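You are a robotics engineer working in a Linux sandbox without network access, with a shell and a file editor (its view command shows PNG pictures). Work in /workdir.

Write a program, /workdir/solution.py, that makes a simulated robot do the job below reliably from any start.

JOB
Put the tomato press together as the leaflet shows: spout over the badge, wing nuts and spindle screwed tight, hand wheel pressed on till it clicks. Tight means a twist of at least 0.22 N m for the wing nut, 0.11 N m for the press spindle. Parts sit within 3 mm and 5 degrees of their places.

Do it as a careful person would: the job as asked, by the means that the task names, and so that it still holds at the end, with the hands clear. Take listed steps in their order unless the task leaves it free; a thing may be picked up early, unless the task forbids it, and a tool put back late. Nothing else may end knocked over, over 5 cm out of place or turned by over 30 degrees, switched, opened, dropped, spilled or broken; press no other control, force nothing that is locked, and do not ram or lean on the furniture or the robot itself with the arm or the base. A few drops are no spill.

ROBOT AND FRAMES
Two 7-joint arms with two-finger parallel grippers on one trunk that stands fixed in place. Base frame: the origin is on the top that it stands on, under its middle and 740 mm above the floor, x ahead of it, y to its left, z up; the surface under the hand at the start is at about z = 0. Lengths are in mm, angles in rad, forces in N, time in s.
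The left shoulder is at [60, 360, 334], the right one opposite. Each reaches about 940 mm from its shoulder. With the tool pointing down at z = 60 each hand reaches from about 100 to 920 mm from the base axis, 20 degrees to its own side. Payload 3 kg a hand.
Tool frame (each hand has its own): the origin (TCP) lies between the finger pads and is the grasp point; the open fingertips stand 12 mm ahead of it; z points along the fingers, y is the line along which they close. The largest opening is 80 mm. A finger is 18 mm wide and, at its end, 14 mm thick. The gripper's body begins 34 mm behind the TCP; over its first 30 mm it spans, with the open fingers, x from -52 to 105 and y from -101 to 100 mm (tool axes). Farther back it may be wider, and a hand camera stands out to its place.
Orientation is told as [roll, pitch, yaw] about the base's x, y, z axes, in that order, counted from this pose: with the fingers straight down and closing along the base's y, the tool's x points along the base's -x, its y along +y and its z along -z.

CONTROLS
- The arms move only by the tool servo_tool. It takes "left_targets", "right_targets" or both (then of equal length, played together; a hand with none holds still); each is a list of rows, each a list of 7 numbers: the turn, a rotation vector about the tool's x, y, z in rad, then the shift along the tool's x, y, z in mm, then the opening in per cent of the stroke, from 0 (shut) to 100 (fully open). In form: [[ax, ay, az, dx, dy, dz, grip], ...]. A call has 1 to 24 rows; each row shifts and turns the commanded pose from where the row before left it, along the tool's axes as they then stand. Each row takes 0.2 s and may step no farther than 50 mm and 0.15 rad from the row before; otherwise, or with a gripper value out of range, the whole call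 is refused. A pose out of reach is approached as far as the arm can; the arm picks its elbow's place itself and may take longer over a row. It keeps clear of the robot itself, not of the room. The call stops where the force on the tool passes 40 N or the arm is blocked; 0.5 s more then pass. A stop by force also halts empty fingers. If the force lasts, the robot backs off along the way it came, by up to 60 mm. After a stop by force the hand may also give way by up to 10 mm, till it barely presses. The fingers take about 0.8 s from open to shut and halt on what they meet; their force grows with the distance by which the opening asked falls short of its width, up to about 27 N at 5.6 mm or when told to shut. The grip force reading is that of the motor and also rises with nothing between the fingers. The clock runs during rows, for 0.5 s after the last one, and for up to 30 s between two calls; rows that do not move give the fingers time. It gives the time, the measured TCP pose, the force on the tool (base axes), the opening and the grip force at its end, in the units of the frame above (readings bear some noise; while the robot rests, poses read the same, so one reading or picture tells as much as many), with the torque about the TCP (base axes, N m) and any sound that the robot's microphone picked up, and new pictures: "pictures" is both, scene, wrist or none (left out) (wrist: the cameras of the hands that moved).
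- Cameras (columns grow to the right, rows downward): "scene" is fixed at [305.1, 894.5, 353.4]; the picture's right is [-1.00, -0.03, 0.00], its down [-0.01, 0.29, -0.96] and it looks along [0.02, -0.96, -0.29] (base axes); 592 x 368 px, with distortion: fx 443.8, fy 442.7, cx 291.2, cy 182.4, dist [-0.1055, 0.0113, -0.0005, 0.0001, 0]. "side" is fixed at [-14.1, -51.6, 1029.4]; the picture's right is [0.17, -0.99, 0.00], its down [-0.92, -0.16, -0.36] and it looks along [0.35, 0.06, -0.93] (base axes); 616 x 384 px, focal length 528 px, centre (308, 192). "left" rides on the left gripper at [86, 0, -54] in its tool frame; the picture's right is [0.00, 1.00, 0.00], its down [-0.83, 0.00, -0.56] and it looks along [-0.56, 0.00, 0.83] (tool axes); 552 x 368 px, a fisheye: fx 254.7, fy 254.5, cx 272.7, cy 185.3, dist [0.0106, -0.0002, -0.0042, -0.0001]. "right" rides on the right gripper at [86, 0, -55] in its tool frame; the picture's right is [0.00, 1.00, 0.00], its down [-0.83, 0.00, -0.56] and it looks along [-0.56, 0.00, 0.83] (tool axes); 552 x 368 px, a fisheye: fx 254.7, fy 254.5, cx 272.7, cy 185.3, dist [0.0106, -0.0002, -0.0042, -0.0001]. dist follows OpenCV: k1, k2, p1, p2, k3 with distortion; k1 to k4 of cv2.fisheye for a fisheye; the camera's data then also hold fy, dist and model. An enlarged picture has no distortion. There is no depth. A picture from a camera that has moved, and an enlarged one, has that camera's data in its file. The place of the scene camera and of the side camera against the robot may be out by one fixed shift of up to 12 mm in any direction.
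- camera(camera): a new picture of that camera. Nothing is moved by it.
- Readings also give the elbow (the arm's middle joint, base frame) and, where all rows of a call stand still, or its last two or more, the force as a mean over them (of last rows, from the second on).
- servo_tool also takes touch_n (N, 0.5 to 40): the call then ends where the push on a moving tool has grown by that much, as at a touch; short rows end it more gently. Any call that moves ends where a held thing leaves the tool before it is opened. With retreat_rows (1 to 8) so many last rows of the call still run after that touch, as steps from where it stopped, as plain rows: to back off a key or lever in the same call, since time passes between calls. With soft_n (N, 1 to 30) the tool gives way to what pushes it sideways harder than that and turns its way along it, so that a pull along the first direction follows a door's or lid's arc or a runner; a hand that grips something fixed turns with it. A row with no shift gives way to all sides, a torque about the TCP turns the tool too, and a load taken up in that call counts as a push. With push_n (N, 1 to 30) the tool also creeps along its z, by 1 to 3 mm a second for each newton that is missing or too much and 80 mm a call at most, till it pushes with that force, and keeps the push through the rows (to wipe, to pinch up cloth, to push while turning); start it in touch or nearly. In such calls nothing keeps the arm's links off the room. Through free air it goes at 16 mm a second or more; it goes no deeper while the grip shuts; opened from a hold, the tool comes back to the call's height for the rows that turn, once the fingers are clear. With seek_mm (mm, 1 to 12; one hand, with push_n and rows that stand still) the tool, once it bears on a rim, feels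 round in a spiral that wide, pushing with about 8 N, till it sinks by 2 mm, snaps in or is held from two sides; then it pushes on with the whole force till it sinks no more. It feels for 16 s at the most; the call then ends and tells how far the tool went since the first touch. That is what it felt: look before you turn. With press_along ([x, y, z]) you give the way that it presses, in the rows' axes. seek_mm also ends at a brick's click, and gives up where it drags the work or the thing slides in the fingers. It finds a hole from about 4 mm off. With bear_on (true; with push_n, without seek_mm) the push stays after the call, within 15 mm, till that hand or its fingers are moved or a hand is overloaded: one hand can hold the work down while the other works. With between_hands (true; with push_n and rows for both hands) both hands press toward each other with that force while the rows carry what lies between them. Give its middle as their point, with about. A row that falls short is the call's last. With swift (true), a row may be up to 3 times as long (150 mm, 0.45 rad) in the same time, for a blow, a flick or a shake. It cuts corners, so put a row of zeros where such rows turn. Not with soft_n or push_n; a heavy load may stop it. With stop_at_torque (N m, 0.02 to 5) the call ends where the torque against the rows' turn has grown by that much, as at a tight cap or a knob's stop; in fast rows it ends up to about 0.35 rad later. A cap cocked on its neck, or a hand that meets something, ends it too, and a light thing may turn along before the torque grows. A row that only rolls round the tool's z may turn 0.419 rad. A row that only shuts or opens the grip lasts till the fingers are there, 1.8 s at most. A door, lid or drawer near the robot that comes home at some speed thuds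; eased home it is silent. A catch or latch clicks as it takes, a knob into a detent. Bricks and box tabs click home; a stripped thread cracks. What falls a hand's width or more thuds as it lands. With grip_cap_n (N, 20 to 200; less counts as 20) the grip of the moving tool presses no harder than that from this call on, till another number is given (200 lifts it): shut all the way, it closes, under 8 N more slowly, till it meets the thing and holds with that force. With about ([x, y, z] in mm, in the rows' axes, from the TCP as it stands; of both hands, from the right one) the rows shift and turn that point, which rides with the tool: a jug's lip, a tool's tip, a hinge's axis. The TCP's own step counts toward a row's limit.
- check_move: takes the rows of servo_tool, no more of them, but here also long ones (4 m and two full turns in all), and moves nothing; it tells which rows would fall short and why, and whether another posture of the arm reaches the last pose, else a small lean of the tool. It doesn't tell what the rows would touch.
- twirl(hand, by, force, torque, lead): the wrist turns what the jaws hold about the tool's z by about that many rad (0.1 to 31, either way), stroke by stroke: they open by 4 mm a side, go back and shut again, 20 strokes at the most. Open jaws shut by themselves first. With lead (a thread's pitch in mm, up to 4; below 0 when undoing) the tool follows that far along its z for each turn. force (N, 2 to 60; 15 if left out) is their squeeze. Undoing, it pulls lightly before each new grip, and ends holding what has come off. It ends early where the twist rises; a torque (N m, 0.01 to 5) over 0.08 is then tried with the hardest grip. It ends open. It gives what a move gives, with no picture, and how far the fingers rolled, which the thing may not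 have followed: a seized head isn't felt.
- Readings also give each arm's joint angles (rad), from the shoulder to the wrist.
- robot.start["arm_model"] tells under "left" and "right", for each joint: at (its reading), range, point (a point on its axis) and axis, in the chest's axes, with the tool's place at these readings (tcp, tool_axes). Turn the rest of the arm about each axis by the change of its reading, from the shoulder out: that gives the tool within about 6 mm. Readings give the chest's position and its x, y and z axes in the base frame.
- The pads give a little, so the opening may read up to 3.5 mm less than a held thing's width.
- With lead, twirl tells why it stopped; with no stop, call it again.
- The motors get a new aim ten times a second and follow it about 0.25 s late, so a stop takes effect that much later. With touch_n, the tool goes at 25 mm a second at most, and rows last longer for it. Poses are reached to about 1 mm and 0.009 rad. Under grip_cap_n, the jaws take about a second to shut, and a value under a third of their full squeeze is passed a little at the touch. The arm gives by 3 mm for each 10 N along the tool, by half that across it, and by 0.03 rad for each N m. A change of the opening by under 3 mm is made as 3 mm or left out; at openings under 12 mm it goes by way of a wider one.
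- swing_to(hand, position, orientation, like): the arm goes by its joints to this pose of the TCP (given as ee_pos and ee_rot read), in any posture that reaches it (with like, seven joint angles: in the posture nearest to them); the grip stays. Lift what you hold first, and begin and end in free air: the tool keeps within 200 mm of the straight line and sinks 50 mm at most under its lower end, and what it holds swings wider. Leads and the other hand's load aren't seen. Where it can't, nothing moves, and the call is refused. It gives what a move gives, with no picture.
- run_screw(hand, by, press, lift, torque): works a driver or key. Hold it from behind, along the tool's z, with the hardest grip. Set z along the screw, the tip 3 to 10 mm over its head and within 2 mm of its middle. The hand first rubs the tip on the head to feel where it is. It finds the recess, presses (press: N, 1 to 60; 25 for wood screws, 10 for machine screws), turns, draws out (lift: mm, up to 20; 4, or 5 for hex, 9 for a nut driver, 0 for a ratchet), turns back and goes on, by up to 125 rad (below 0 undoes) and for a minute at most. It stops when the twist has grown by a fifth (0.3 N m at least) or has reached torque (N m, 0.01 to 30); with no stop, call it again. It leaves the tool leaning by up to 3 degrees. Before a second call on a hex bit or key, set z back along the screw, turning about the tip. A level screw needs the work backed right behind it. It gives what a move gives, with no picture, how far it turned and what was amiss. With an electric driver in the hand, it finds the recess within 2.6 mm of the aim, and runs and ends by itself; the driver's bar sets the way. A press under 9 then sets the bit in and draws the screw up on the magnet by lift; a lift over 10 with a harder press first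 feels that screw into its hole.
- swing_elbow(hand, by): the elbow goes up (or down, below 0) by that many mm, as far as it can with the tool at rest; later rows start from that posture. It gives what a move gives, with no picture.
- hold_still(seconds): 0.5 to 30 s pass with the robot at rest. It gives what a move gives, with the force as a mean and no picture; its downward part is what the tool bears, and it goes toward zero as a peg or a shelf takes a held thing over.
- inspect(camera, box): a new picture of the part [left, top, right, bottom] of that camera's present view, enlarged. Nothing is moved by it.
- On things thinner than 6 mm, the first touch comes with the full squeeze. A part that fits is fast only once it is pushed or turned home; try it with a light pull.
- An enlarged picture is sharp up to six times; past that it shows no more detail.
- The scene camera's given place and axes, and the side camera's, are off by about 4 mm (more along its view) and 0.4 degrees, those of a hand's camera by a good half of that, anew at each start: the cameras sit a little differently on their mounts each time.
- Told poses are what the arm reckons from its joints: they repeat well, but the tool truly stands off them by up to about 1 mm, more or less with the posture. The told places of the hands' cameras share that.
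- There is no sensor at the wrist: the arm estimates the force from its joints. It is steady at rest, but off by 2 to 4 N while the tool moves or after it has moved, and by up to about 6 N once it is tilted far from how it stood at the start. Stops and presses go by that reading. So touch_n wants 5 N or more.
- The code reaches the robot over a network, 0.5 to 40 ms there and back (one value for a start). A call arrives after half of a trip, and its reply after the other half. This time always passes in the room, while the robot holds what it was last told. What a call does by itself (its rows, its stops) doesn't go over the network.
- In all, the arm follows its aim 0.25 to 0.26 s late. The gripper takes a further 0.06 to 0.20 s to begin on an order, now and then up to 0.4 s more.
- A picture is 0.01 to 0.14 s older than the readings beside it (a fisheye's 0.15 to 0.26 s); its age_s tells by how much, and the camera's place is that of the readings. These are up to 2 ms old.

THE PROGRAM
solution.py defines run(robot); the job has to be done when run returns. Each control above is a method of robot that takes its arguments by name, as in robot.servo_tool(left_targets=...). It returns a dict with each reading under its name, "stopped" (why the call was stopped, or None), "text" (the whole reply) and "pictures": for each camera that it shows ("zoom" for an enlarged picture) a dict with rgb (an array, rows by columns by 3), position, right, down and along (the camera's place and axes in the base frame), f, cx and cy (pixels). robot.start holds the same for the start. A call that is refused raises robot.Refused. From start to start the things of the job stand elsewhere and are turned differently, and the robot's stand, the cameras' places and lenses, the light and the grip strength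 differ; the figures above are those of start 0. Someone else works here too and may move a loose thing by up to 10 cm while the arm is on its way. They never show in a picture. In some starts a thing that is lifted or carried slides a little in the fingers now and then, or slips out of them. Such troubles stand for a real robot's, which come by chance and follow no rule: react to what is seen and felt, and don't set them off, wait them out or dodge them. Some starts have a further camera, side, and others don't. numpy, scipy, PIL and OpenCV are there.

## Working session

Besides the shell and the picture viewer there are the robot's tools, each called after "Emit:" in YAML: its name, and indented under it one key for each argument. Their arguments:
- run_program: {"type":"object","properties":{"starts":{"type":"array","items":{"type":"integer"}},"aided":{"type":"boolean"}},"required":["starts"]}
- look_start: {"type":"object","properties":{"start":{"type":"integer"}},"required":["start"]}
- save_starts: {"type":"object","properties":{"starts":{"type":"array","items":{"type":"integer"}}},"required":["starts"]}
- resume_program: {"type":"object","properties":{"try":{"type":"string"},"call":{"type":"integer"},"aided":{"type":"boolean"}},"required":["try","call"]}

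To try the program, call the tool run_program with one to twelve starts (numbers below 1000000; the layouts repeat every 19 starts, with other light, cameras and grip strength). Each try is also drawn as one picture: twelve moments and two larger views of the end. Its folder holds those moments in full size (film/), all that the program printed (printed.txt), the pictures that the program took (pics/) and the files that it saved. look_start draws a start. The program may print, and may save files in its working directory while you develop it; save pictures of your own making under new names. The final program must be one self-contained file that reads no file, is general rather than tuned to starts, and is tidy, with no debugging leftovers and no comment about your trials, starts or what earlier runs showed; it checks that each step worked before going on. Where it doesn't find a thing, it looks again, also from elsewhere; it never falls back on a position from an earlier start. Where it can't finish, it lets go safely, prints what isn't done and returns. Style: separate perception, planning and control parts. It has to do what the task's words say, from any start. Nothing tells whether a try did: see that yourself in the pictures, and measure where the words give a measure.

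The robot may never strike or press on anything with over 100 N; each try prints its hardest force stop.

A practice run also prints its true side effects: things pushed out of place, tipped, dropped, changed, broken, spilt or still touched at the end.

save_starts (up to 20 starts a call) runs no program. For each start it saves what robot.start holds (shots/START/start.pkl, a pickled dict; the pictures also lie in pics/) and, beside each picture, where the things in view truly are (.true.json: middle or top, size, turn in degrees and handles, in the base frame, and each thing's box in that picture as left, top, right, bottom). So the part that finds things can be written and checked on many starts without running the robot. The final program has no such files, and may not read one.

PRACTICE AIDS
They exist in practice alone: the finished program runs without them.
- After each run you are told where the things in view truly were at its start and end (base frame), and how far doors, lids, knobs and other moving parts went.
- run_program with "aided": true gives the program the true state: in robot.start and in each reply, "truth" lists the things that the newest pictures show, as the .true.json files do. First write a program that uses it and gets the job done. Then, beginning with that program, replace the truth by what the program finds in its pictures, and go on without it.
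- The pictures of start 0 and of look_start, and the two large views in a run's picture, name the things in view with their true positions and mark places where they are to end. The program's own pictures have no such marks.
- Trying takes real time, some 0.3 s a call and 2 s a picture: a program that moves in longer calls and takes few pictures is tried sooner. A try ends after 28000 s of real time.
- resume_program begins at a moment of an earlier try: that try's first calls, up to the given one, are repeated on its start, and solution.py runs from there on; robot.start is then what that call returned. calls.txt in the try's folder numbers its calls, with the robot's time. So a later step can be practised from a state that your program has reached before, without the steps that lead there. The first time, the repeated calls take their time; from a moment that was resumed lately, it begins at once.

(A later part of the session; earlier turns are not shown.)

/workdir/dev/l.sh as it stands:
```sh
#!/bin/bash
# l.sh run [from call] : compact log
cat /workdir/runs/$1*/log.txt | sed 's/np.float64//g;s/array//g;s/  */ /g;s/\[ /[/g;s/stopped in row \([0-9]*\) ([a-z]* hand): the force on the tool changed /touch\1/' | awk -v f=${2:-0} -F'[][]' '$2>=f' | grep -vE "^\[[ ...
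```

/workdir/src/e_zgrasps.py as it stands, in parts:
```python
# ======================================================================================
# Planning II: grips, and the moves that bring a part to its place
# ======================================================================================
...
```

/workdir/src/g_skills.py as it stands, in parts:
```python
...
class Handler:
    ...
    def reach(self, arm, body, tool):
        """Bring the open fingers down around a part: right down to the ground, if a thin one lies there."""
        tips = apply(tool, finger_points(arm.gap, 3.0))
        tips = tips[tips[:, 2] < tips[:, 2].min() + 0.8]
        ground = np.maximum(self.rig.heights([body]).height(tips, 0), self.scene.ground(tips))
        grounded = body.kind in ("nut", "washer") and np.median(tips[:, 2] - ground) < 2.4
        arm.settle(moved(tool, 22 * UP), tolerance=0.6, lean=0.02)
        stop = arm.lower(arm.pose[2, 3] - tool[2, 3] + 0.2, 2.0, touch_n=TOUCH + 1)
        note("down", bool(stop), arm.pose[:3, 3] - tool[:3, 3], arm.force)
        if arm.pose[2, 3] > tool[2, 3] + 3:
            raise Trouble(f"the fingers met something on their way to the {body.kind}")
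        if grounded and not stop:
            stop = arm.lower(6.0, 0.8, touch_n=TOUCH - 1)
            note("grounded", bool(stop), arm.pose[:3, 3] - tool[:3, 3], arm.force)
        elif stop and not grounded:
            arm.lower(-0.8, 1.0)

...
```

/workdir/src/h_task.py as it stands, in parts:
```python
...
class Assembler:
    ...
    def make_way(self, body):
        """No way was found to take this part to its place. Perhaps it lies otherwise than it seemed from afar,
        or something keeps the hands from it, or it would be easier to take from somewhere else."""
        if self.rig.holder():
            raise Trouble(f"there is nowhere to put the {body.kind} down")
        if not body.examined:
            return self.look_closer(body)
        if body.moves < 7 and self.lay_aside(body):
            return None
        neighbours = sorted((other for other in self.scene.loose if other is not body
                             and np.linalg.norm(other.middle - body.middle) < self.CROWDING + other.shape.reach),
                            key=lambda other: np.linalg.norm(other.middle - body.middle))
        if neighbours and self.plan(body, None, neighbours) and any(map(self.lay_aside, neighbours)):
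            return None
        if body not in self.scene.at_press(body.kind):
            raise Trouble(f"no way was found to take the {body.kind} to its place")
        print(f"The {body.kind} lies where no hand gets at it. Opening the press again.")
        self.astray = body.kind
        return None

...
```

```bash
cd /workdir; grep -v '^$' src/e_bsearch.py | sed -n 1,345p
```

```text
# ======================================================================================
# Perception II: finding things on the table
# ======================================================================================
class Look(NamedTuple):
    """How a kind of thing appears: its colour, and how it may lie (tilts about its x axis, in degrees)."""
    tint: str
    tilts: tuple = (0,)
    round: bool = True
    mark: Shape = None      # a small piece of it that tells how it is turned
    turns: int = 1          # in how many ways it looks the same apart from that
LOOKS = {
    "leaflet": Look("grey", round=False),
    "drying board": Look("grey", round=False),
    "peg board": Look("grey", round=False, mark=Shape(SPINDLE_TUBE), turns=2),
    "base": Look("red", round=False, mark=Shape(BADGE), turns=2),
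    "crossbar": Look("red", (0, 13, 26, 90), round=False),
    "basin": Look("grey", mark=Shape(SPOUT), turns=120),
    "drum": Look("grey", (0, 90)),
    "plate": Look("red", (0, 122)),
    "disc": Look("grey"),
    "wheel": Look("grey", (0, 22, 43, 180)),
    "sleeve": Look("grey", (0, 90)),
    "washer": Look("grey"),
    "spindle": Look("grey", (90, 78)),
    "button": Look("brass", (0, 30, 90, 180)),
    "nut": Look("brass", (0, 85, 125, 180), round=False),
}
SURE, PLAUSIBLE = 0.56, 0.36    # likenesses
TABLE_AREA = np.array([[90.0, -620.0], [680.0, 660.0]])
def grid_over(area, step):
    axes = [np.arange(low, high, step) for low, high in zip(*area)]
    return np.stack(np.meshgrid(*axes, [0.0], indexing="ij"), -1).reshape(-1, 3)
def wood_chroma(views):
    """The colour of the table top, which fills most of these pictures."""
    ground = grid_over([(100, -480), (520, 560)], 10.0)
    chroma = np.concatenate([look_up(view.chroma, view.project(ground[view.shows(ground)])) for view in views])
    return np.median(chroma[chroma[:, 0] > np.percentile(chroma[:, 0], 45)], axis=0)
def facing_points(shape, pose, view, others):
    """Points of the shape's surface that the view shows, apart from those on its outline."""
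    points = apply(pose, shape.surface(round(float(min(shape.reach / 7, 3 * np.ptp([shape.low, shape.high], axis=0).min())), 1)))
    points = points[view.shows(points)]
    points = points[hidden_by(shape, pose, points + 30 * unit(points - view.eye), view.eye)]
    for blocker in [*view.blockers, *others]:
        points = points[~hidden_by(*blocker, points, view.eye)]
    return points
def tint_share(tint, shape, pose, views, others=()):
    values = [view.tint(tint, facing_points(shape, pose, view, others)) for view in views]
    return np.concatenate(values + [[0.0]]).mean()
def badge_contrast(pose, views):
    """How much the base's side differs, at both ends of where the badge would be, from the side beyond them."""
    lines = [(-69.0, 15.0), (-71.0, 15.0), (-70.0, 12.0), (-70.0, 8.0), (-67.5, 15.0)]
    points = apply(pose, [[[[(end * (start + x), y, z) for x in range(0, 12, 2)] for start in (22, 40)]
                           for end in (-1, 1)] for y, z in lines])
    contrasts = [0.0, 0.0]
    for view in views:
        if view.shows(points).all():
            colours = np.log(look_up(view.rgb, view.project(points)).mean(3) + 8)
            steps = colours[:, :, 0] - colours[:, :, 1]
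            contrasts.append(math.sqrt(max((steps[:, 0] * steps[:, 1]).sum(1).max(), 0)))
    return np.mean(sorted(contrasts)[-2:])
def turned_by_mark(body, views, others, farthest):
    """The body's pose, turned about its axis so that its mark (spout, badge or tube) is where it shows."""
    look = LOOKS[body.kind]
    def merit(pose):
        if body.kind == "base":
            return badge_contrast(pose, views)
        blockers = [(body.shape, pose), *others]
        return (confirmed_edges(look.mark, pose, views, blockers, 2.0 if look.turns == 2 else 1.0)[0] - 0.3).sum()
    angles = sorted(wrap(circle_of(look.turns)), key=abs)
    return max((body.pose @ rot_z(a) for a in angles if abs(a) <= farthest), key=merit)
def lying_poses(kind, tilt, spin=0):
    """The poses in which a thing lies on the ground with this tilt, its middle over the origin."""
    shape = SHAPES[kind]
    pose = rot_x(math.radians(tilt)) @ rot_z(math.radians(spin)) @ shift(*-shape.middle)
    pose = moved(pose, -apply(pose, shape.surface(6.0))[:, 2].min() * UP)
    return [pose] if LOOKS[kind].round and tilt % 180 == 0 else [rot_z(yaw) @ pose for yaw in circle_of(32)]
def likely_places(kind, views, places):
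    """Those of the places around which the pictures have the colour of this kind of thing."""
    size = np.sort(SHAPES[kind].high - SHAPES[kind].low)
    around = [(0, 0, 0)] + [(math.cos(a), math.sin(a), 0) for a in circle_of(6)]
    points = places[:, None] + (0.3 if size[1] > 80 else 0.2) * size[1] * np.array(around) + min(size[0] / 2, 12) * UP
    total, count = np.zeros(len(places)), np.zeros(len(places))
    for view in views:
        shown = view.shows(points[:, 0], 8)
        total[shown] += view.tint(LOOKS[kind].tint, points[shown]).mean(1)
        count[shown] += 1
    return places[(count > 1) & (total > (0.3 if size[1] < 80 else 0.45) * count)]
@functools.lru_cache(maxsize=None)
def outline_from(kind, direction, distance):
    """A few points, and their tangents, of the edges that are seen from a place in the thing's frame."""
    shape = SHAPES[kind]
    eye = shape.middle + distance * unit(direction)
    points, tangents = shape.edges(eye, shape.reach / 6)
    seen = np.flatnonzero(~hidden_by(shape, np.eye(4), points, eye))
    seen = seen[::len(seen) // 90 + 1]
    return points[seen], tangents[seen]
def outline_scores(kind, pose, places, view, maps, scale):
    """How well a thing's edges, shifted to each place, meet those of the picture: (sums, counts)."""
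    middle = places.mean(0)
    sight = apply(inverse(pose), view.eye - middle) - SHAPES[kind].middle
    points, tangents = outline_from(kind, tuple(np.round(4 * unit(sight))), 450.0)
    points, tangents = apply(pose, points), tangents @ pose[:3, :3].T
    direction = view.project(middle + points + 0.2 * tangents) - view.project(middle + points)
    layers = np.round(np.arctan2(direction[:, 1], direction[:, 0]) / (math.pi / 8)).astype(np.int32) % 8
    offsets, points = ((p @ view.pose[:3, :3]).T.astype(np.float32) for p in (places - view.eye, points))
    x, y, z = offsets[:, :, None] + points[:, None]
    zoom = np.float32(view.focal * scale) / np.maximum(z, 1)
    columns, rows = ((v * zoom + np.float32(c * scale + 0.5)).astype(np.int32) for v, c in zip((x, y), view.centre))
    inside = (columns > 0) & (rows > 0) & (columns < maps.shape[2]) & (rows < maps.shape[1])
    values = maps.take((layers * maps.shape[1] + rows) * maps.shape[2] + columns, mode="clip")
    return (values * inside).sum(1), inside.sum(1) + 0.15 * len(layers)
def peaks_of(scores, places, apart):
    first = np.argmax(scores)
    far = np.flatnonzero(np.linalg.norm(places - places[first], axis=1) > apart)
    return [first, far[np.argmax(scores[far])]] if len(far) else [first]
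class Match(NamedTuple):
    body: Body
    likeness: float     # 0 to 1: the share of its edges and colour that the pictures confirm
    merit: float        # for comparing it with other readings of the same pictures
class Search:
    """Looks for one kind of thing in a set of pictures."""
    def __init__(self, kind, views, scene, area=TABLE_AREA, carried=(), without=()):
        """carried: shapes, and their poses, that stand on the thing; without: bodies of the scene to leave out of account."""
        self.kind, self.shape, self.views, self.scene, self.area = kind, SHAPES[kind], views, scene, area
        self.tolerance = float(np.clip(self.shape.reach / 11, 1.5, 12.0))
        self.known = scene.bodies(without)
        self.blockers, self.carried, self.maps = scene.blockers(without), carried, {}
        self.least_colour, self.absent = 0.2, scene.absent
    def places(self):
        """The places that are worth trying."""
        places = grid_over(self.area, 1.4 * self.tolerance)
        if self.kind in GRASPS:
            places = self.scene.resting_places(places)
        for body in self.scene.others:
            places = places[~body.covers(places)]
        return likely_places(self.kind, self.views, places)
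    def tiles(self):
        """The same in groups that are seen from much the same direction."""
        places = self.places()
        tiles = np.unique(places // max(120.0, 2 * self.shape.reach), axis=0, return_inverse=True)[1].ravel()
        return [places[tiles == k] for k in np.unique(tiles)]
    def trials(self, tilt, tile):
        """The poses with this tilt, each with the places to which it is to be shifted."""
        return [(pose, tile) for pose in lying_poses(self.kind, tilt)]
    def rough_poses(self, tilt, count, near=()):
        """The likeliest poses with this tilt, anywhere or near the given points."""
        found = []
        for tile in self.tiles:
            if len(near):
                tile = tile[np.linalg.norm(tile[:, None, :2] - np.array(near)[:, :2], axis=-1).min(1) < 25]
            seeing = [view for view in self.views if view.shows(tile).sum() > 0.05 * len(tile)]
            for view in set(seeing) - set(self.maps):
                self.maps[view] = view.edge_maps(self.tolerance / view.pixel_size(tile[0]))
            for pose, places in self.trials(tilt, tile) if seeing else ():
                scores = np.divide(*sum(np.array(outline_scores(self.kind, pose, places, v, *self.maps[v])) for v in seeing))
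                found += [(scores[k], moved(pose, places[k])) for k in peaks_of(scores, places, self.shape.reach)]
        kept = []
        for _, pose in sorted(found, key=lambda item: -item[0]):
            rivals = [p for p in kept if np.linalg.norm(apply(p - pose, self.shape.middle)) < self.shape.reach]
            if len(kept) < count and len(rivals) < 2 and all(np.abs(p - pose)[:3, :3].max() > 0.6 for p in rivals):
                kept.append(pose)
        return kept
    def surroundings(self, pose):
        middle = apply(pose, self.shape.middle)
        return ([view for view in self.views if view.shows(middle, -0.6 * self.shape.reach / view.pixel_size(middle))],
                [b for b in self.blockers if np.linalg.norm(apply(b[1], b[0].middle) - middle) < 250]
                + [(shape, pose @ seat) for shape, seat in self.carried])
    def refined(self, pose, widest=None, level=None):
        """The best match near this pose. A thing that starts out level stays so."""
        views, others = self.surroundings(pose)
        level = abs(pose[2, 2]) > 0.99999 if level is None else level
        doubt = (1e-4, 1e-4, 0.3, 20, 20, 1.5) if level else (0.25, 0.25, 0.3, 6, 6, 3)
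        spreads = [s for s in (8.0, 4.0, 2.0) if s < (widest or 1.4 * self.tolerance)] + [1.0, 0.5]
        body = Body(self.kind, fit_pose(self.shape, pose, views, spreads, doubt, others))
        edges, normals = confirmed_edges(self.shape, body.pose, views, others)
        colour = min(1.0, self.least_colour + tint_share(LOOKS[self.kind].tint, self.shape, body.pose, views, others) / 0.8)
        likeness = colour * min(edges.sum() / (len(edges) + 8), 1.5 * weakest_support(edges, normals))
        likeness *= 0.8 ** sum(other.kind == self.kind and overlap(body, other) for other in self.absent)
        body.sure = likeness > SURE
        points = body.surface(6.0)
        clearance = abs((points[:, 2] - self.scene.ground(points)).min())
        merit = likeness + 0.1 * math.log(1 + len(edges) / max(len(views), 1)) + 0.04 * level
        return Match(body, likeness, merit - (0 if level else 0.025 * np.clip(clearance - 1.5, 0, 4)))
    def polished(self, match, turn_doubt=math.pi):
        """The match, or a better one right beside it."""
        body = match.body
        if LOOKS[self.kind].mark:
            match = self.refined(turned_by_mark(body, *self.surroundings(body.pose), turn_doubt), 1.5)
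        starts = [moved(match.body.pose, 3 * np.array([math.cos(a), math.sin(a), 0])) for a in circle_of(4)]
        if self.kind == "nut":
            starts += [match.body.pose @ rot_z(roll) for roll in (-NUT_ROLL, NUT_ROLL)]
        matches = [match] + [self.refined(pose, 1.5) for pose in starts]
        if self.kind in GRASPS:
            matches.append(self.refined(match.body.pose, 2.5, level=False))
        return max(matches, key=lambda m: m.merit)
    def distinct(self, matches):
        kept = []
        for match in sorted(matches, key=lambda m: -m.merit):
            if not any(overlap(match.body, other) for other in self.known + [m.body for m in kept]):
                kept.append(match)
        return kept
    def best(self, count, hints=()):
        """Up to so many bodies. If the hints are borne out, no other pose is tried."""
        matches = [self.refined(pose) for pose in hints]
        if sum(m.body.sure for m in self.distinct(matches)[:count]) == count:
            return [m.body for m in self.distinct(matches)[:count]]
        for tilt in LOOKS[self.kind].tilts:
            sure = [m.body.middle for m in self.distinct(matches) if m.body.sure]
            poses = self.rough_poses(tilt, 2 * count + 1) if len(sure) < count else self.rough_poses(tilt, 2 * count, sure)
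            matches += [self.refined(pose) for pose in poses]
        matches = self.distinct(matches)
        matches[:count] = [self.polished(m) for m in matches[:count]]
        note(self.kind, [(round(m.likeness, 2), m.body.middle.round(), round(math.degrees(tilt_of(m.body.pose)))) for m in matches[:count + 1]])
        return [m.body for m in matches[:count] if m.likeness > PLAUSIBLE]
    def mark_shows(self, match):
        mark, pose = LOOKS[self.kind].mark, match.body.pose
        return not mark or edge_support(mark, pose, self.views, [(self.shape, pose), *self.blockers], 0.7) > 0.5
    def close_up(self, pose):
        """The best match in close views of a thing that should lie at this pose. Colour counts for
        little here, as polished parts mirror what is around them."""
        self.least_colour, self.absent = 0.7, []
        match = self.polished(max((self.refined(pose, widest) for widest in (1.5, 5.0)), key=lambda m: m.merit), 0.25)
        if match.likeness < 0.7 or not self.mark_shows(match):
            poses = [pose for tilt in LOOKS[self.kind].tilts for pose in self.rough_poses(tilt, 3)]
            match = self.polished(max([match] + [self.refined(pose) for pose in poses], key=lambda m: m.merit))
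        return match if self.mark_shows(match) else match._replace(likeness=0.0)
class FallenSearch(Search):
    """Looks for a part that has come to rest on or against other things, at any slant."""
    def reliefs(self):
        """What it may have fallen onto: everything, or only what is lower than the crossbar."""
        low = [body for body in self.known if body.pose[2, 3] < 120]
        return [HeightMap(self.known)] + [HeightMap(low)] * (len(low) < len(self.known))
    def places(self):
        places = grid_over(self.area, 1.4 * self.tolerance)
        highest = self.reliefs[0].height(places, round(self.shape.reach))
        lowest = self.reliefs[-1].height(places, 0)
        levels = [places[(highest > 0) & (lowest - 8 < z) & (z < highest + self.shape.reach)] + z * UP
                  for z in np.arange(0, 170, 4 * self.tolerance)]
        places = np.concatenate([likely_places(self.kind, self.views, level) for level in levels if len(level)] + [places[:0]])
        return places[np.unique(places[:, :2], axis=0, return_index=True)[1]]
    def trials(self, tilt, tile):
        spins = (0,) if LOOKS[self.kind].round or tilt % 180 == 0 else (0, 45, 90, 135)
        outline = self.shape.middle + 0.9 * (self.shape.surface(min(round(self.shape.reach / 4), 9)) - self.shape.middle)
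        for pose in (pose for spin in spins for pose in lying_poses(self.kind, tilt, spin)):
            points = apply(pose, outline).astype(np.float32)
            under, places = tile.astype(np.float32)[:, None] + points, []
            for relief in self.reliefs:
                heights = relief.height(under, 0)
                uneven = relief.height(under[:, ::3], 6).max(1) > heights.min(1) + 2.5
                places.append(np.c_[tile[:, :2], np.maximum((heights - points[:, 2]).max(1), heights.min(1))][uneven])
            places = np.unique(np.concatenate(places), axis=0)
            if len(places):
                yield pose, places
    def hints(self):
        """The likeliest poses."""
        return [pose for tilt in range(0, 91 if self.kind in TWO_ENDED else 181, 15) for pose in self.rough_poses(tilt, 4)]
def overlap(body, other):
    """Whether two bodies claim the same place."""
    apart = np.linalg.norm(body.middle - other.middle)
    if "board" in body.kind:
        return other.shape.reach > 160 and other.covers(body.surface(12.0)).mean() > 0.1
    if body.kind == other.kind:
        return apart < 0.8 * np.sort(body.shape.high - body.shape.low)[1]
    return "board" not in other.kind and apart < body.shape.reach + other.shape.reach and \
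        other.shape.contains(apply(inverse(other.pose), body.surface(6.0)), 1.0).mean() > 0.15
def fit_press(scene, views, others=()):
    """Fit the press as it is built so far to close views, first as a whole and then group by group.
    Returns how well they confirm it."""
    whole, pose, doubt = joined(pieces_of(scene.built)), scene.built[0].pose, (1e-4, 1e-4, 0.02, 3, 3, 1e-3)
    fits = [best_fit(whole, pose, views, doubt, others)]
    for x, y in ((4, 0), (-4, 0), (0, 4), (0, -4)) if fits[0][1] < 0.56 else ():
        fits.append(best_fit(whole, pose @ shift(x, y), views, doubt, others, widest=1.5))
    move_group(scene.built, max(fits, key=lambda fit: fit[1])[0])
    for group in scene.groups() if scene.built[1:] else ():
        around = [(body.shape, body.pose) for body in scene.built if body not in group] + list(others)
        doubt = (1e-4, 1e-4, 0.005, 1, 1, 1e-3)
        move_group(group, best_fit(joined(pieces_of(group)), group[0].pose, views, doubt, around, widest=1.5)[0])
    support = edge_support(joined(pieces_of(scene.built)), scene.built[0].pose, views, others, 0.3)
    note("press", scene.built[0].pose[:3, 3], yaw_of(scene.built[0].pose), "moved", scene.built[0].pose[:2, 3] - pose[:2, 3], support, *[(inverse(scene.built[0].pose) @ g[0].pose)[:2, 3].round(1).tolist() for g in scene.groups()[1:]])
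    return support
def table_edge(views, axis, distances, span):
    """Where the wood ends along a base axis: that of the distances at which it gives way to grey."""
    steps = []
    for view in views:
        points = np.zeros((len(distances), len(span), 3))
        points[..., axis], points[..., 1 - axis] = distances[:, None], span
        grey = np.where(view.shows(points), look_up(view.chroma, view.project(points))[..., 0], np.nan)
        steps.append(grey[:-6] - grey[6:])
    steps = np.concatenate(steps, 1)
    seen = np.isfinite(steps).sum(1)
    drop = np.clip(np.nan_to_num(steps), -0.2, 0.2).sum(1) / (seen + 20)
    note("edge", axis, distances[3 + np.argmax(drop)], drop.max())
    return distances[3 + np.argmax(drop)] if drop.max() > 0.03 else None
def usual_poses(kind, scene):
    """Where parts of this kind are kept when they are on their pegs."""
    pegs = {"sleeve": (SLEEVE_PEGS, BOARD_TOP), "washer": (WASHER_PEGS, WASHER_PEG_TOP)}
    frames, height = pegs.get(kind, ((), 0))
    return [moved(peg, height * UP) for peg in scene.pegs(frames)]
def read_walls(scene, views):
    front = table_edge(views, 0, np.arange(620, 1000, 2.0), np.arange(-500, 600, 10.0))
    side = table_edge(views, 1, np.arange(-470, -900, -2.0), np.arange(100, 680, 10.0))
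    scene.walls = (front - 3 if front else scene.walls[0], side + 3 if side else scene.walls[1])
def missing_kinds(scene, kinds, sure):
    """Those of the kinds of which fewer parts are known than the steps to come need."""
    needed, known = [fit.kind for fit in scene.steps_left()], [body.kind for body in scene.loose if body.sure or not sure]
    return {kind for kind in kinds if known.count(kind) < needed.count(kind)}
def read_table(scene, views, wide_views, held=None, fallen=(), spots=()):
    """Bring the scene up to date from pictures of the whole table. Returns whether they show the press.
    Parts of the fallen kinds may lie at any slant around the given spots."""
    before, scene.loose = [body for body in scene.loose if body is not held], []
    present = [body.kind for body in scene.built + [held] if body]
    if not scene.others:
        scene.others = Search("leaflet", views + wide_views, scene).best(1)
    boards, scene.boards = scene.boards, []
    for kind in ("drying board", "peg board"):
        known = [board for board in boards if board.kind == kind]
        scene.boards += Search(kind, views, scene).best(1, [board.pose for board in known]) or known
    press, scene.built = scene.built, []
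    found = Search("base", views, scene, carried=pieces_of(press)[1:]).best(1, [base.pose for base in press[:1]])
    if press:
        for base in found:
            base.pose = base.pose @ rot_z(math.pi * (base.pose[:2, 0] @ press[0].pose[:2, 0] < 0))
    else:
        found = [base for base in found if badge_contrast(base.pose, views) > 0.6]
    for body in scene.boards + found:
        body.pose = moved(body.pose, -body.pose[2, 3] * UP)
    scene.built = press or found
    if found:
        move_group(scene.built, found[0].pose)
    for kind in LOOKS:
        count = sum(fit.kind == kind for fit in LEAFLET_STEPS) - present.count(kind)
        if kind in GRASPS and count:
            hints = [body.pose for body in before if body.kind == kind] + usual_poses(kind, scene)
            for spot in spots if kind in fallen else ():
                hints += FallenSearch(kind, views, scene, spot[:2] + np.array([[-180], [180]])).hints()
            scene.loose += Search(kind, views, scene).best(count, hints)
    for body in scene.loose:
        scene.set_down(body)
    scene.loose += [held] if held else []
    return bool(found)
```

```bash
cd /workdir; for s in 77 78 79 81 82 85 86 89 90; do echo "== $s: $(grep -E 'TROUBLE' runs/042_start$s/log.txt | sed 's/TROUBLE //;s/the //g;s/ out of fingers//;s/ on their way to/→/;s/no way was found to take/noway/;s/ to its place//' | head -14 | tr '\n' ' ' | cut -c1-640)"; done
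```

```text
== 77: [228] drum is not where it was [612] crossbar does not go into its place [695] washer slipped [828] nut slipped [1236] fingers do not close on nut as they should [1520] fingers met something→ spindle [1568] fingers met something→ spindle [2254] sleeve does not go into its place [2265] sleeve slipped [2502] right hand was stopped on its way [2503] nut slipped 
== 78: 
== 79: [545] fingers met something→ washer 
== 81: [612] crossbar does not go into its place [1053] no nut is at hand [1127] nut slipped [1299] left hand was stopped on its way [1655] right hand was stopped on its way [1656] spindle slipped 
== 82: [822] fingers met something→ nut [1363] noway spindle [1708] noway spindle [2079] noway spindle [2414] noway spindle [2731] noway spindle [3067] noway spindle 
== 85: [198] drum slipped [199] left hand was stopped on its way [762] nut slipped [898] fingers do not close on nut as they should [1527] wheel slipped [1685] wheel is not where it was 
== 86: [699] fingers met something→ nut 
== 89: [88] basin slipped [630] washer is not where it was [735] washer slipped [837] washer is not where it was [1181] drum cannot be taken off again [1602] fingers do not close on nut as they should [1764] washer slipped [1924] sleeve is not where it was [2102] no sleeve is at hand [2280] sleeve is not where it was [2458] no sleeve is at hand [2624] no sleeve is at hand [2800] sleeve is not where it was [2918] sleeve is not where it was 
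== 90: [178] disc slipped [302] noway disc [396] noway disc [489] noway disc [582] noway disc [675] noway disc [768] noway disc [861] noway disc [954] noway disc [1047] noway disc [1140] noway disc [1233] noway disc 
```

```bash
cd /workdir; n=$(ls runs/042_start89/state_*washer* | head -1| sed 's/.*state_0*//;s/_.*//'); W=200 dev/l.sh 042_start89 $n | grep -E "=====|TROUBLE|examine|CHECK|TRUTH washer|grip|RESCUE|inserted|touch|seek" | awk '/TRUTH/{m++; if(m%3)next} 1' | cut -c1-140 | head -64
```

```text
[559] examine crossbar [303.57 20.33 140.02] 0.000 moved [-0.14 0.37 -0.06] 0.752
[559] CHECK crossbar [-0.10 -0.44 0.02] 3.139 0.016
[559] ===== washer left [220.86 -144.68 17.50] 0.256 22 2.091 [226.01 47.32 144.00] 0.000 34.000 34.000 0.000
[568] examine washer [220.86 -144.18 16.84] 0.000 moved [0.00 0.50 -0.66] 0.808
[574] TRUTH washer 221.000 -144.000 63.000 0 0
[576] grip washer 20.300 [0.01 0.66 -0.74] [-0.00 -0.01 0.00] 0.780
[578] TRUTH washer 226.000 47.000 191.000 0 0
[586] grip washer 20.300 [-0.00 -0.56 -0.27] [0.01 -0.01 -0.00] 0.781
[587] TRUTH washer 225.000 48.000 163.000 0 0
[592] TRUTH washer 225.000 47.000 163.000 0 0
[595] TRUTH washer 225.000 47.000 146.000 0 4
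[595] inserted [0.23 -0.15 -0.35] [2.20 0.00 1.40] [-0.04 0.16 0.11]
[604] examine washer [225.44 46.70 145.39] 0.000 moved [0.08 0.00 -0.53] 0.820
[604] CHECK washer [-2.11 0.86 -0.12] -1.898 -0.111
[604] ===== washer left [220.36 -194.41 17.50] 0.256 22 1.581 [378.07 -7.23 144.00] 0.000 34.000 34.000 0.000
[613] examine washer [221.04 -195.65 17.09] 0.000 moved [0.68 -1.24 -0.41] 0.854
[617] TRUTH washer 225.000 -192.000 17.000 0 59
[619] ===== washer left [221.04 -195.65 17.50] 0.256 22 1.585 [378.07 -7.23 144.00] 0.000 34.000 34.000 0.000
[630] examine washer [223.11 -193.23 5.93] 0.000 moved [2.07 2.42 -11.57] 0.369
[630] TROUBLE the washer is not where it was
[712] ===== washer left [225.58 -191.89 17.84] 42.001 22 4.299 [380.21 -7.27 144.00] 0.000 34.000 34.000 0.000
[725] examine washer [225.43 -191.99 16.71] 1.042 moved [-0.15 -0.11 -1.13] 0.805
[730] TRUTH washer 226.000 -192.000 64.000 0 58
[732] grip washer 19.100 [-0.17 -0.19 0.67] [0.01 -0.00 -0.01] 0.834
[735] TRUTH washer 369.000 -38.000 29.000 0 73
[735] TROUBLE the washer slipped out of the fingers
[824] ===== washer left [309.98 -260.36 42.54] 0.256 22 1.804 [380.15 -7.41 144.00] 0.000 34.000 34.000 0.000
[837] examine washer [305.10 -261.71 33.12] 0.000 moved [-4.88 -1.35 -9.43] 0.422
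[837] TROUBLE the washer is not where it was
[939] examine washer [372.84 -25.98 19.15] 0.000 moved [1.71 0.82 -0.35] 0.845
[939] RESCUE washer washer 1 0
[939] RESCUE washer washer 1 1
[939] ===== washer right [226.35 49.39 145.51] 0.256 22 1.687 [350.00 155.81 8.00] 0.000 34.000 34.000 0.000
[951] examine washer [225.44 47.52 145.33] 0.000 moved [-0.90 -1.87 -0.17] 0.835
[959] TRUTH washer 225.000 47.000 192.000 0 0
[961] grip washer 20.600 [-0.03 -0.13 0.05] [-0.00 0.01 0.00] 0.807
[963] TRUTH washer 349.000 156.000 185.000 0 0
[966] grip washer 20.600 [0.07 -0.30 1.18] [0.00 -0.00 0.00] 0.769
[967] TRUTH washer 350.000 156.000 16.000 0 0
[970] TRUTH washer 350.000 155.000 11.000 0 0
[970] inserted [-0.20 -0.15 0.32] [-2.30 -1.80 0.40] [0.30 -0.20 -0.04]
[973] RESCUE washer washer 1 0
[973] RESCUE washer crossbar 1 1
[973] ===== crossbar right [302.83 20.93 140.00] 0.256 32 0.892 [305.00 200.80 8.01] 0.000 44.000 44.000 0.000
[985] examine crossbar [303.00 20.40 139.86] 0.000 moved [0.16 -0.54 -0.14] 0.800
[992] grip crossbar 31.900 [-0.05 -0.00 0.02] [-0.00 -0.00 0.00] 0.712
[996] grip crossbar 31.900 [-0.10 -0.50 -0.22] [0.00 -0.00 -0.00] 0.725
[1000] touch 4.577 [-0.50 -0.70 -2.70]
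[1000] inserted [0.06 0.17 4.58] [-0.50 -0.70 -2.70] [0.12 -0.31 0.00]
[1003] grip crossbar 31.900 [0.02 -0.46 3.87] [-0.00 -0.01 0.00] 0.707
[1003] ===== crossbar right held 0.344 32.900 0.760 [305.00 200.80 8.01] 0.000 32.900 44.900 0.000
[1008] grip crossbar 31.900 [0.01 -0.37 4.04] [-0.00 -0.01 0.00] 0.701
[1013] inserted [0.39 0.69 1.01] [-0.80 -0.10 -0.20] [0.05 -0.31 0.05]
[1016] RESCUE washer crossbar 1 0
[1016] RESCUE washer sleeve 1 1
[1016] ===== sleeve left [380.15 -7.19 72.99] 0.256 20 1.399 [350.18 -159.12 8.00] 0.000 32.000 32.000 0.000
[1032] examine sleeve [382.26 -7.38 72.56] 0.000 moved [2.11 -0.19 -0.43] 0.751
[1040] grip sleeve 19.400 [-0.02 0.78 -0.02] [0.00 0.00 0.00] 0.708
[1044] grip sleeve 19.400 [-3.89 0.08 2.31] [0.00 -0.06 0.00] 0.697
[1044] ===== sleeve left held 3.131 20.400 0.309 [350.17 -159.27 8.00] 0.000 20.400 32.400 0.000
[1048] grip sleeve 19.100 [-0.03 0.22 0.29] [0.00 0.00 -0.00] 0.702
[1048] ===== sleeve left held 0.546 20.100 0.313 [350.17 -159.27 8.00] 0.000 20.100 32.100 0.000
[1051] grip sleeve 19.100 [-0.01 0.72 -0.89] [0.00 -0.00 0.00] 0.608
[1056] inserted [0.16 0.02 0.79] [0.70 -1.10 2.40] [0.06 0.01 -0.13]
```

```bash
cd /workdir; f(){ echo "== $1"; W=150 dev/l.sh 042_start$1 $2 | awk -F'[][]' -v e=$3 '$2<=e' | grep -vE "press \[" | tail -${4:-12}; }; f 89 613 619; grep -E "^61[4-8] " runs/042_start89/moves.txt | cut -c1-62,108-170; f 79 530 545 7;  grep -E "^54[3-5] " runs/042_start79/moves.txt | cut -c1-62,108-200; f 86 685 699 7; grep -E "^69[7-9] " runs/042_start86/moves.txt | cut -c1-62,108-200; f 82 811 822 6; grep -E "^82[0-2] " runs/042_start82/moves.txt | cut -c1-62,108-200
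```

```text
== 89
[613] examine washer [221.04 -195.65 17.09] 0.000 moved [0.68 -1.24 -0.41] 0.854
[614] settle 0 [-0.26 -0.35 0.20] 0.002
[615] down False [0.06 0.05 0.70] [1.70 -0.60 0.80]
[616] TRUTH washer 224.000 -193.000 18.000 0 52
[616] TRUTH wing nut 185.000 -250.000 16.000 23.000 90
[616] TRUTH wing nut 237.000 -236.000 16.000 53.000 90
[616] TRUTH hand wheel 209.000 -340.000 22.000 0 0
[616] TRUTH white peg board 289.000 -249.000 21.000 0 0
[616] shut 7.500 [2.30 -1.90 2.20]
[617] TRUTH washer 225.000 -192.000 17.000 0 59
[617] open 33.600 [0.90 -0.80 -0.30]
[619] ===== washer left [221.04 -195.65 17.50] 0.256 22 1.585 [378.07 -7.23 144.00] 0.000 34.000 34.000 0.000
614 servo l 1 [ 221.30 -195.30   50.60] [0.00 0.00 1.85] [ 0.8  0.20 -0.60] 34.2   
615 servo l 11 [ 221.10 -195.60   29.50] [0.00 0.00 1.85] [ 0.0 -0.60  0.80] 34.2 {'touch_n': 8.0}  
616 servo l 6 [ 221.60 -195.40   30.80] [-0.00  0.01  1.85] [ .30 -1.90  2.20] 7.5   
617 servo l 1 [ 221.00 -195.50   29.10] [-0.01 -0.00  1.85] [ .90 -0.80 -0.30] 33.6   
618 servo l 4 [ 221.70 -195.60   40.50] [-0.01 -0.00  1.85] [ .60 -0.10 -0.90] 33.6   
== 79
[531] CHECK washer [0.27 0.69 -0.50] -2.572 -0.502
[531] ===== washer left [269.28 -144.26 17.50] 0.256 22 1.451 [323.84 35.94 144.00] 0.000 34.000 34.000 0.000
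[543] examine washer [269.66 -144.89 16.93] 0.000 moved [0.38 -0.63 -0.57] 0.738
[544] settle 0 [0.26 0.11 -0.80] 0.004
[545] TRUTH press spindle 261.000 -205.000 20.000 2.000 90
[545] down True [0.14 -1.01 7.80] [-0.70 -1.00 1.00]
[545] TROUBLE the fingers met something on their way to the washer
544 servo l 1 [ 269.40 -145.00   51.60] [0.00 0.00 0.00] [ 0.81.00 0.50] 35.0   
545 servo l 12 [ 269.80 -145.90   36.60] [0.00 0.00 0.00] [ 0.0 -1.00  1.00] 35.3 {'touch_n': 8.0} stopped in row 11 (left hand): the force on the tool cha
== 86
[698] settle 1 [0.33 -0.31 0.01] 0.003
[699] TRUTH wing nut 298.000 -146.000 16.000 144.000 90
[699] TRUTH wing nut 284.000 -273.000 16.000 -45.000 90
[699] TRUTH press spindle 236.000 -138.000 20.000 32.000 90
[699] TRUTH hand wheel 360.000 -256.000 22.000 0 0
[699] down True [-0.23 1.31 3.99] [-1.00 1.90 0.50]
[699] TROUBLE the fingers met something on their way to the nut
697 servo r 2 [ 300.10 -141.20   45.80] [0.01 0.55 0.96] [ 0.4  1.50  0.90] 53.8   
698 servo r 1 [ 300.40 -141.10   45.60] [0.01 0.55 0.96] [ 0.4  1.70  1.00] 53.8   
699 servo r 12 [ 300.50 -140.10   27.60] [0.01 0.55 0.96] [ 0.0  1.90  0.50] 53.8 {'touch_n': 8.0} stopped in row 12 (right hand): the force on the tool ch
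== 82
[811] ===== nut right [232.28 -346.83 15.87] 45.430 40.71847 10.101 [394.83 -254.77 9.72] 0.220 52.71847 52.71847 0.000
[820] examine nut [232.38 -347.39 14.33] 1.571 moved [0.10 -0.56 -1.54] 0.838
[821] settle 0 [0.22 -0.51 0.09] 0.002
[822] TRUTH press spindle 261.000 -306.000 19.000 21.000 79
[822] down True [0.28 -0.19 11.71] [-0.90 -1.60 3.30]
[822] TROUBLE the fingers met something on their way to the nut
821 servo r 1 [ 235.40 -351.50   45.70] [-0.01  0.78 -0.97] [ .20 -0.50  2.80] 53.1   
822 servo r 12 [ 235.90 -352.20   35.50] [-0.01  0.78 -0.97] [0.90 -1.60  3.30] 53.1 {'touch_n': 8.0} stopped in row 8 (right hand): the force on the tool 
```

```bash
cd /workdir; f(){ echo "== $1"; W=150 dev/l.sh 042_start$1 $2 | awk -F'[][]' -v e=$3 '$2<=e' | grep -vE "settle|TRUTH (juice|pierced|drain|pressing|thrust)" | awk '/TRUTH/{m++; if(m%2)next} 1'| head -${4:-12}; }; f 81 535 612 34; f 77 560 612 14
```

```text
== 81
[535] touch 11.799 [0.20 0.10 -3.50]
[536] touch 11.799 [0.50 0.20 -3.30]
[536] inserted [0.15 0.05 15.80] [0.50 0.20 -3.30] [-0.10 0.37 0.01]
[537] TRUTH press crossbar 279.000 57.000 184.000 162.000 0
[543] TRUTH press crossbar 320.000 126.000 214.000 162.000 0
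[547] TRUTH press crossbar 279.000 56.000 185.000 163.000 0
[547] press [279.46 56.72 -0.00] -0.310 moved [-0.15 -0.10] 0.703 [-0.8, -0.5] [-0.9, -1.4] [-1.1, -1.1] [-0.9, 0.2]
[547] support base [279.55 56.58 0.09] moved [0.09 -0.13 0.09] 0.639
[549] grip crossbar 32.000 [0.13 -0.17 5.25] [-0.00 -0.01 -0.01] 0.758
[549] ===== crossbar right held 0.558 33.000 0.148 [279.46 56.72 128.00] 0.000 33.000 45.000 0.000
[550] TRUTH press crossbar 280.000 56.000 195.000 163.000 0
[552] TRUTH press crossbar 280.000 56.000 189.000 -18.000 0
[557] TRUTH press crossbar 281.000 56.000 189.000 -18.000 0
[559] TRUTH press crossbar 257.000 94.000 189.000 -18.000 0
[562] press [278.36 57.92 -0.00] -0.310 moved [-1.10 1.21] 0.684 [-0.4, -0.2] [-0.8, -1.3] [-0.7, -0.9] [-0.9, 0.6]
[562] support base [278.27 57.93 -0.29] moved [-0.09 0.01 -0.29] 0.658
[564] grip crossbar 32.000 [-0.00 0.24 4.41] [-0.00 -0.00 -0.00] 0.726
[567] TRUTH press crossbar 279.000 58.000 172.000 -18.000 0
[570] TRUTH press crossbar 279.000 57.000 156.000 -18.000 0
[570] touch 12.509 [-0.70 0.60 -2.10]
[571] touch 12.509 [-0.60 0.80 -2.60]
[571] inserted [0.03 -0.17 16.51] [-0.60 0.80 -2.60] [-0.07 -0.09 -0.01]
[578] TRUTH press crossbar 257.000 95.000 188.000 -18.000 0
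[582] press [278.41 58.12 -0.00] -0.311 moved [0.05 0.19] 0.669 [-0.3, -0.3] [-0.7, -1.3] [-0.5, -1.0] [-0.9, 0.3]
[582] support base [278.42 58.05 -0.26] moved [0.01 -0.07 -0.26] 0.574
[584] grip crossbar 32.000 [0.00 -0.04 4.24] [-0.00 0.00 -0.01] 0.718
[586] TRUTH press crossbar 279.000 58.000 163.000 -18.000 0
[587] touch 12.548 [-0.60 0.20 -2.80]
[588] touch 12.548 [-0.60 0.30 -3.20]
[588] inserted [-0.04 0.01 16.55] [-0.60 0.30 -3.20] [0.02 0.12 0.07]
[589] TRUTH press crossbar 280.000 57.000 189.000 -18.000 0
[595] TRUTH press crossbar 280.000 136.000 259.000 -18.000 0
[599] TRUTH press crossbar 279.000 57.000 190.000 -18.000 0
[599] press [278.63 57.99 -0.00] -0.312 moved [0.22 -0.12] 0.669 [-0.2, -0.5] [-0.8, -1.3] [-0.8, -1.0] [-1.0, 0.5]
== 77
[565] TRUTH press crossbar 281.000 121.000 218.000 -20.000 0
[569] press [239.75 49.93 -0.00] 2.800 moved [-2.34 -0.36] 0.658 [-0.8, -0.7] [0.8, 0.6] [-1.1, -0.2] [-1.0, 0.2]
[569] support base [240.27 49.66 -0.53] moved [0.52 -0.26 -0.53] 0.722
[571] grip crossbar 31.900 [0.03 -0.41 1.01] [-0.00 -0.00 0.00] 0.804
[573] TRUTH press crossbar 240.000 50.000 163.000 -19.000 0
[574] touch 11.622 [-0.10 -2.00 -0.90]
[575] touch 11.522 [-0.30 -1.70 -0.70]
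[575] inserted [0.30 0.14 15.52] [-0.30 -1.70 -0.70] [0.10 0.00 0.11]
[578] TRUTH press crossbar 202.000 29.000 188.000 -20.000 0
[583] TRUTH press crossbar 240.000 131.000 219.000 -20.000 0
[586] press [239.72 49.76 -0.00] 2.799 moved [-0.02 -0.16] 0.686 [-0.3, -0.8] [1.0, 0.6] [-0.9, -0.2] [-0.6, 0.1]
[586] support base [240.18 49.58 -0.21] moved [0.45 -0.19 -0.21] 0.624
[588] grip crossbar 31.900 [0.03 -0.38 0.99] [-0.00 -0.00 0.00] 0.800
[589] TRUTH press crossbar 240.000 51.000 173.000 -19.000 0
```

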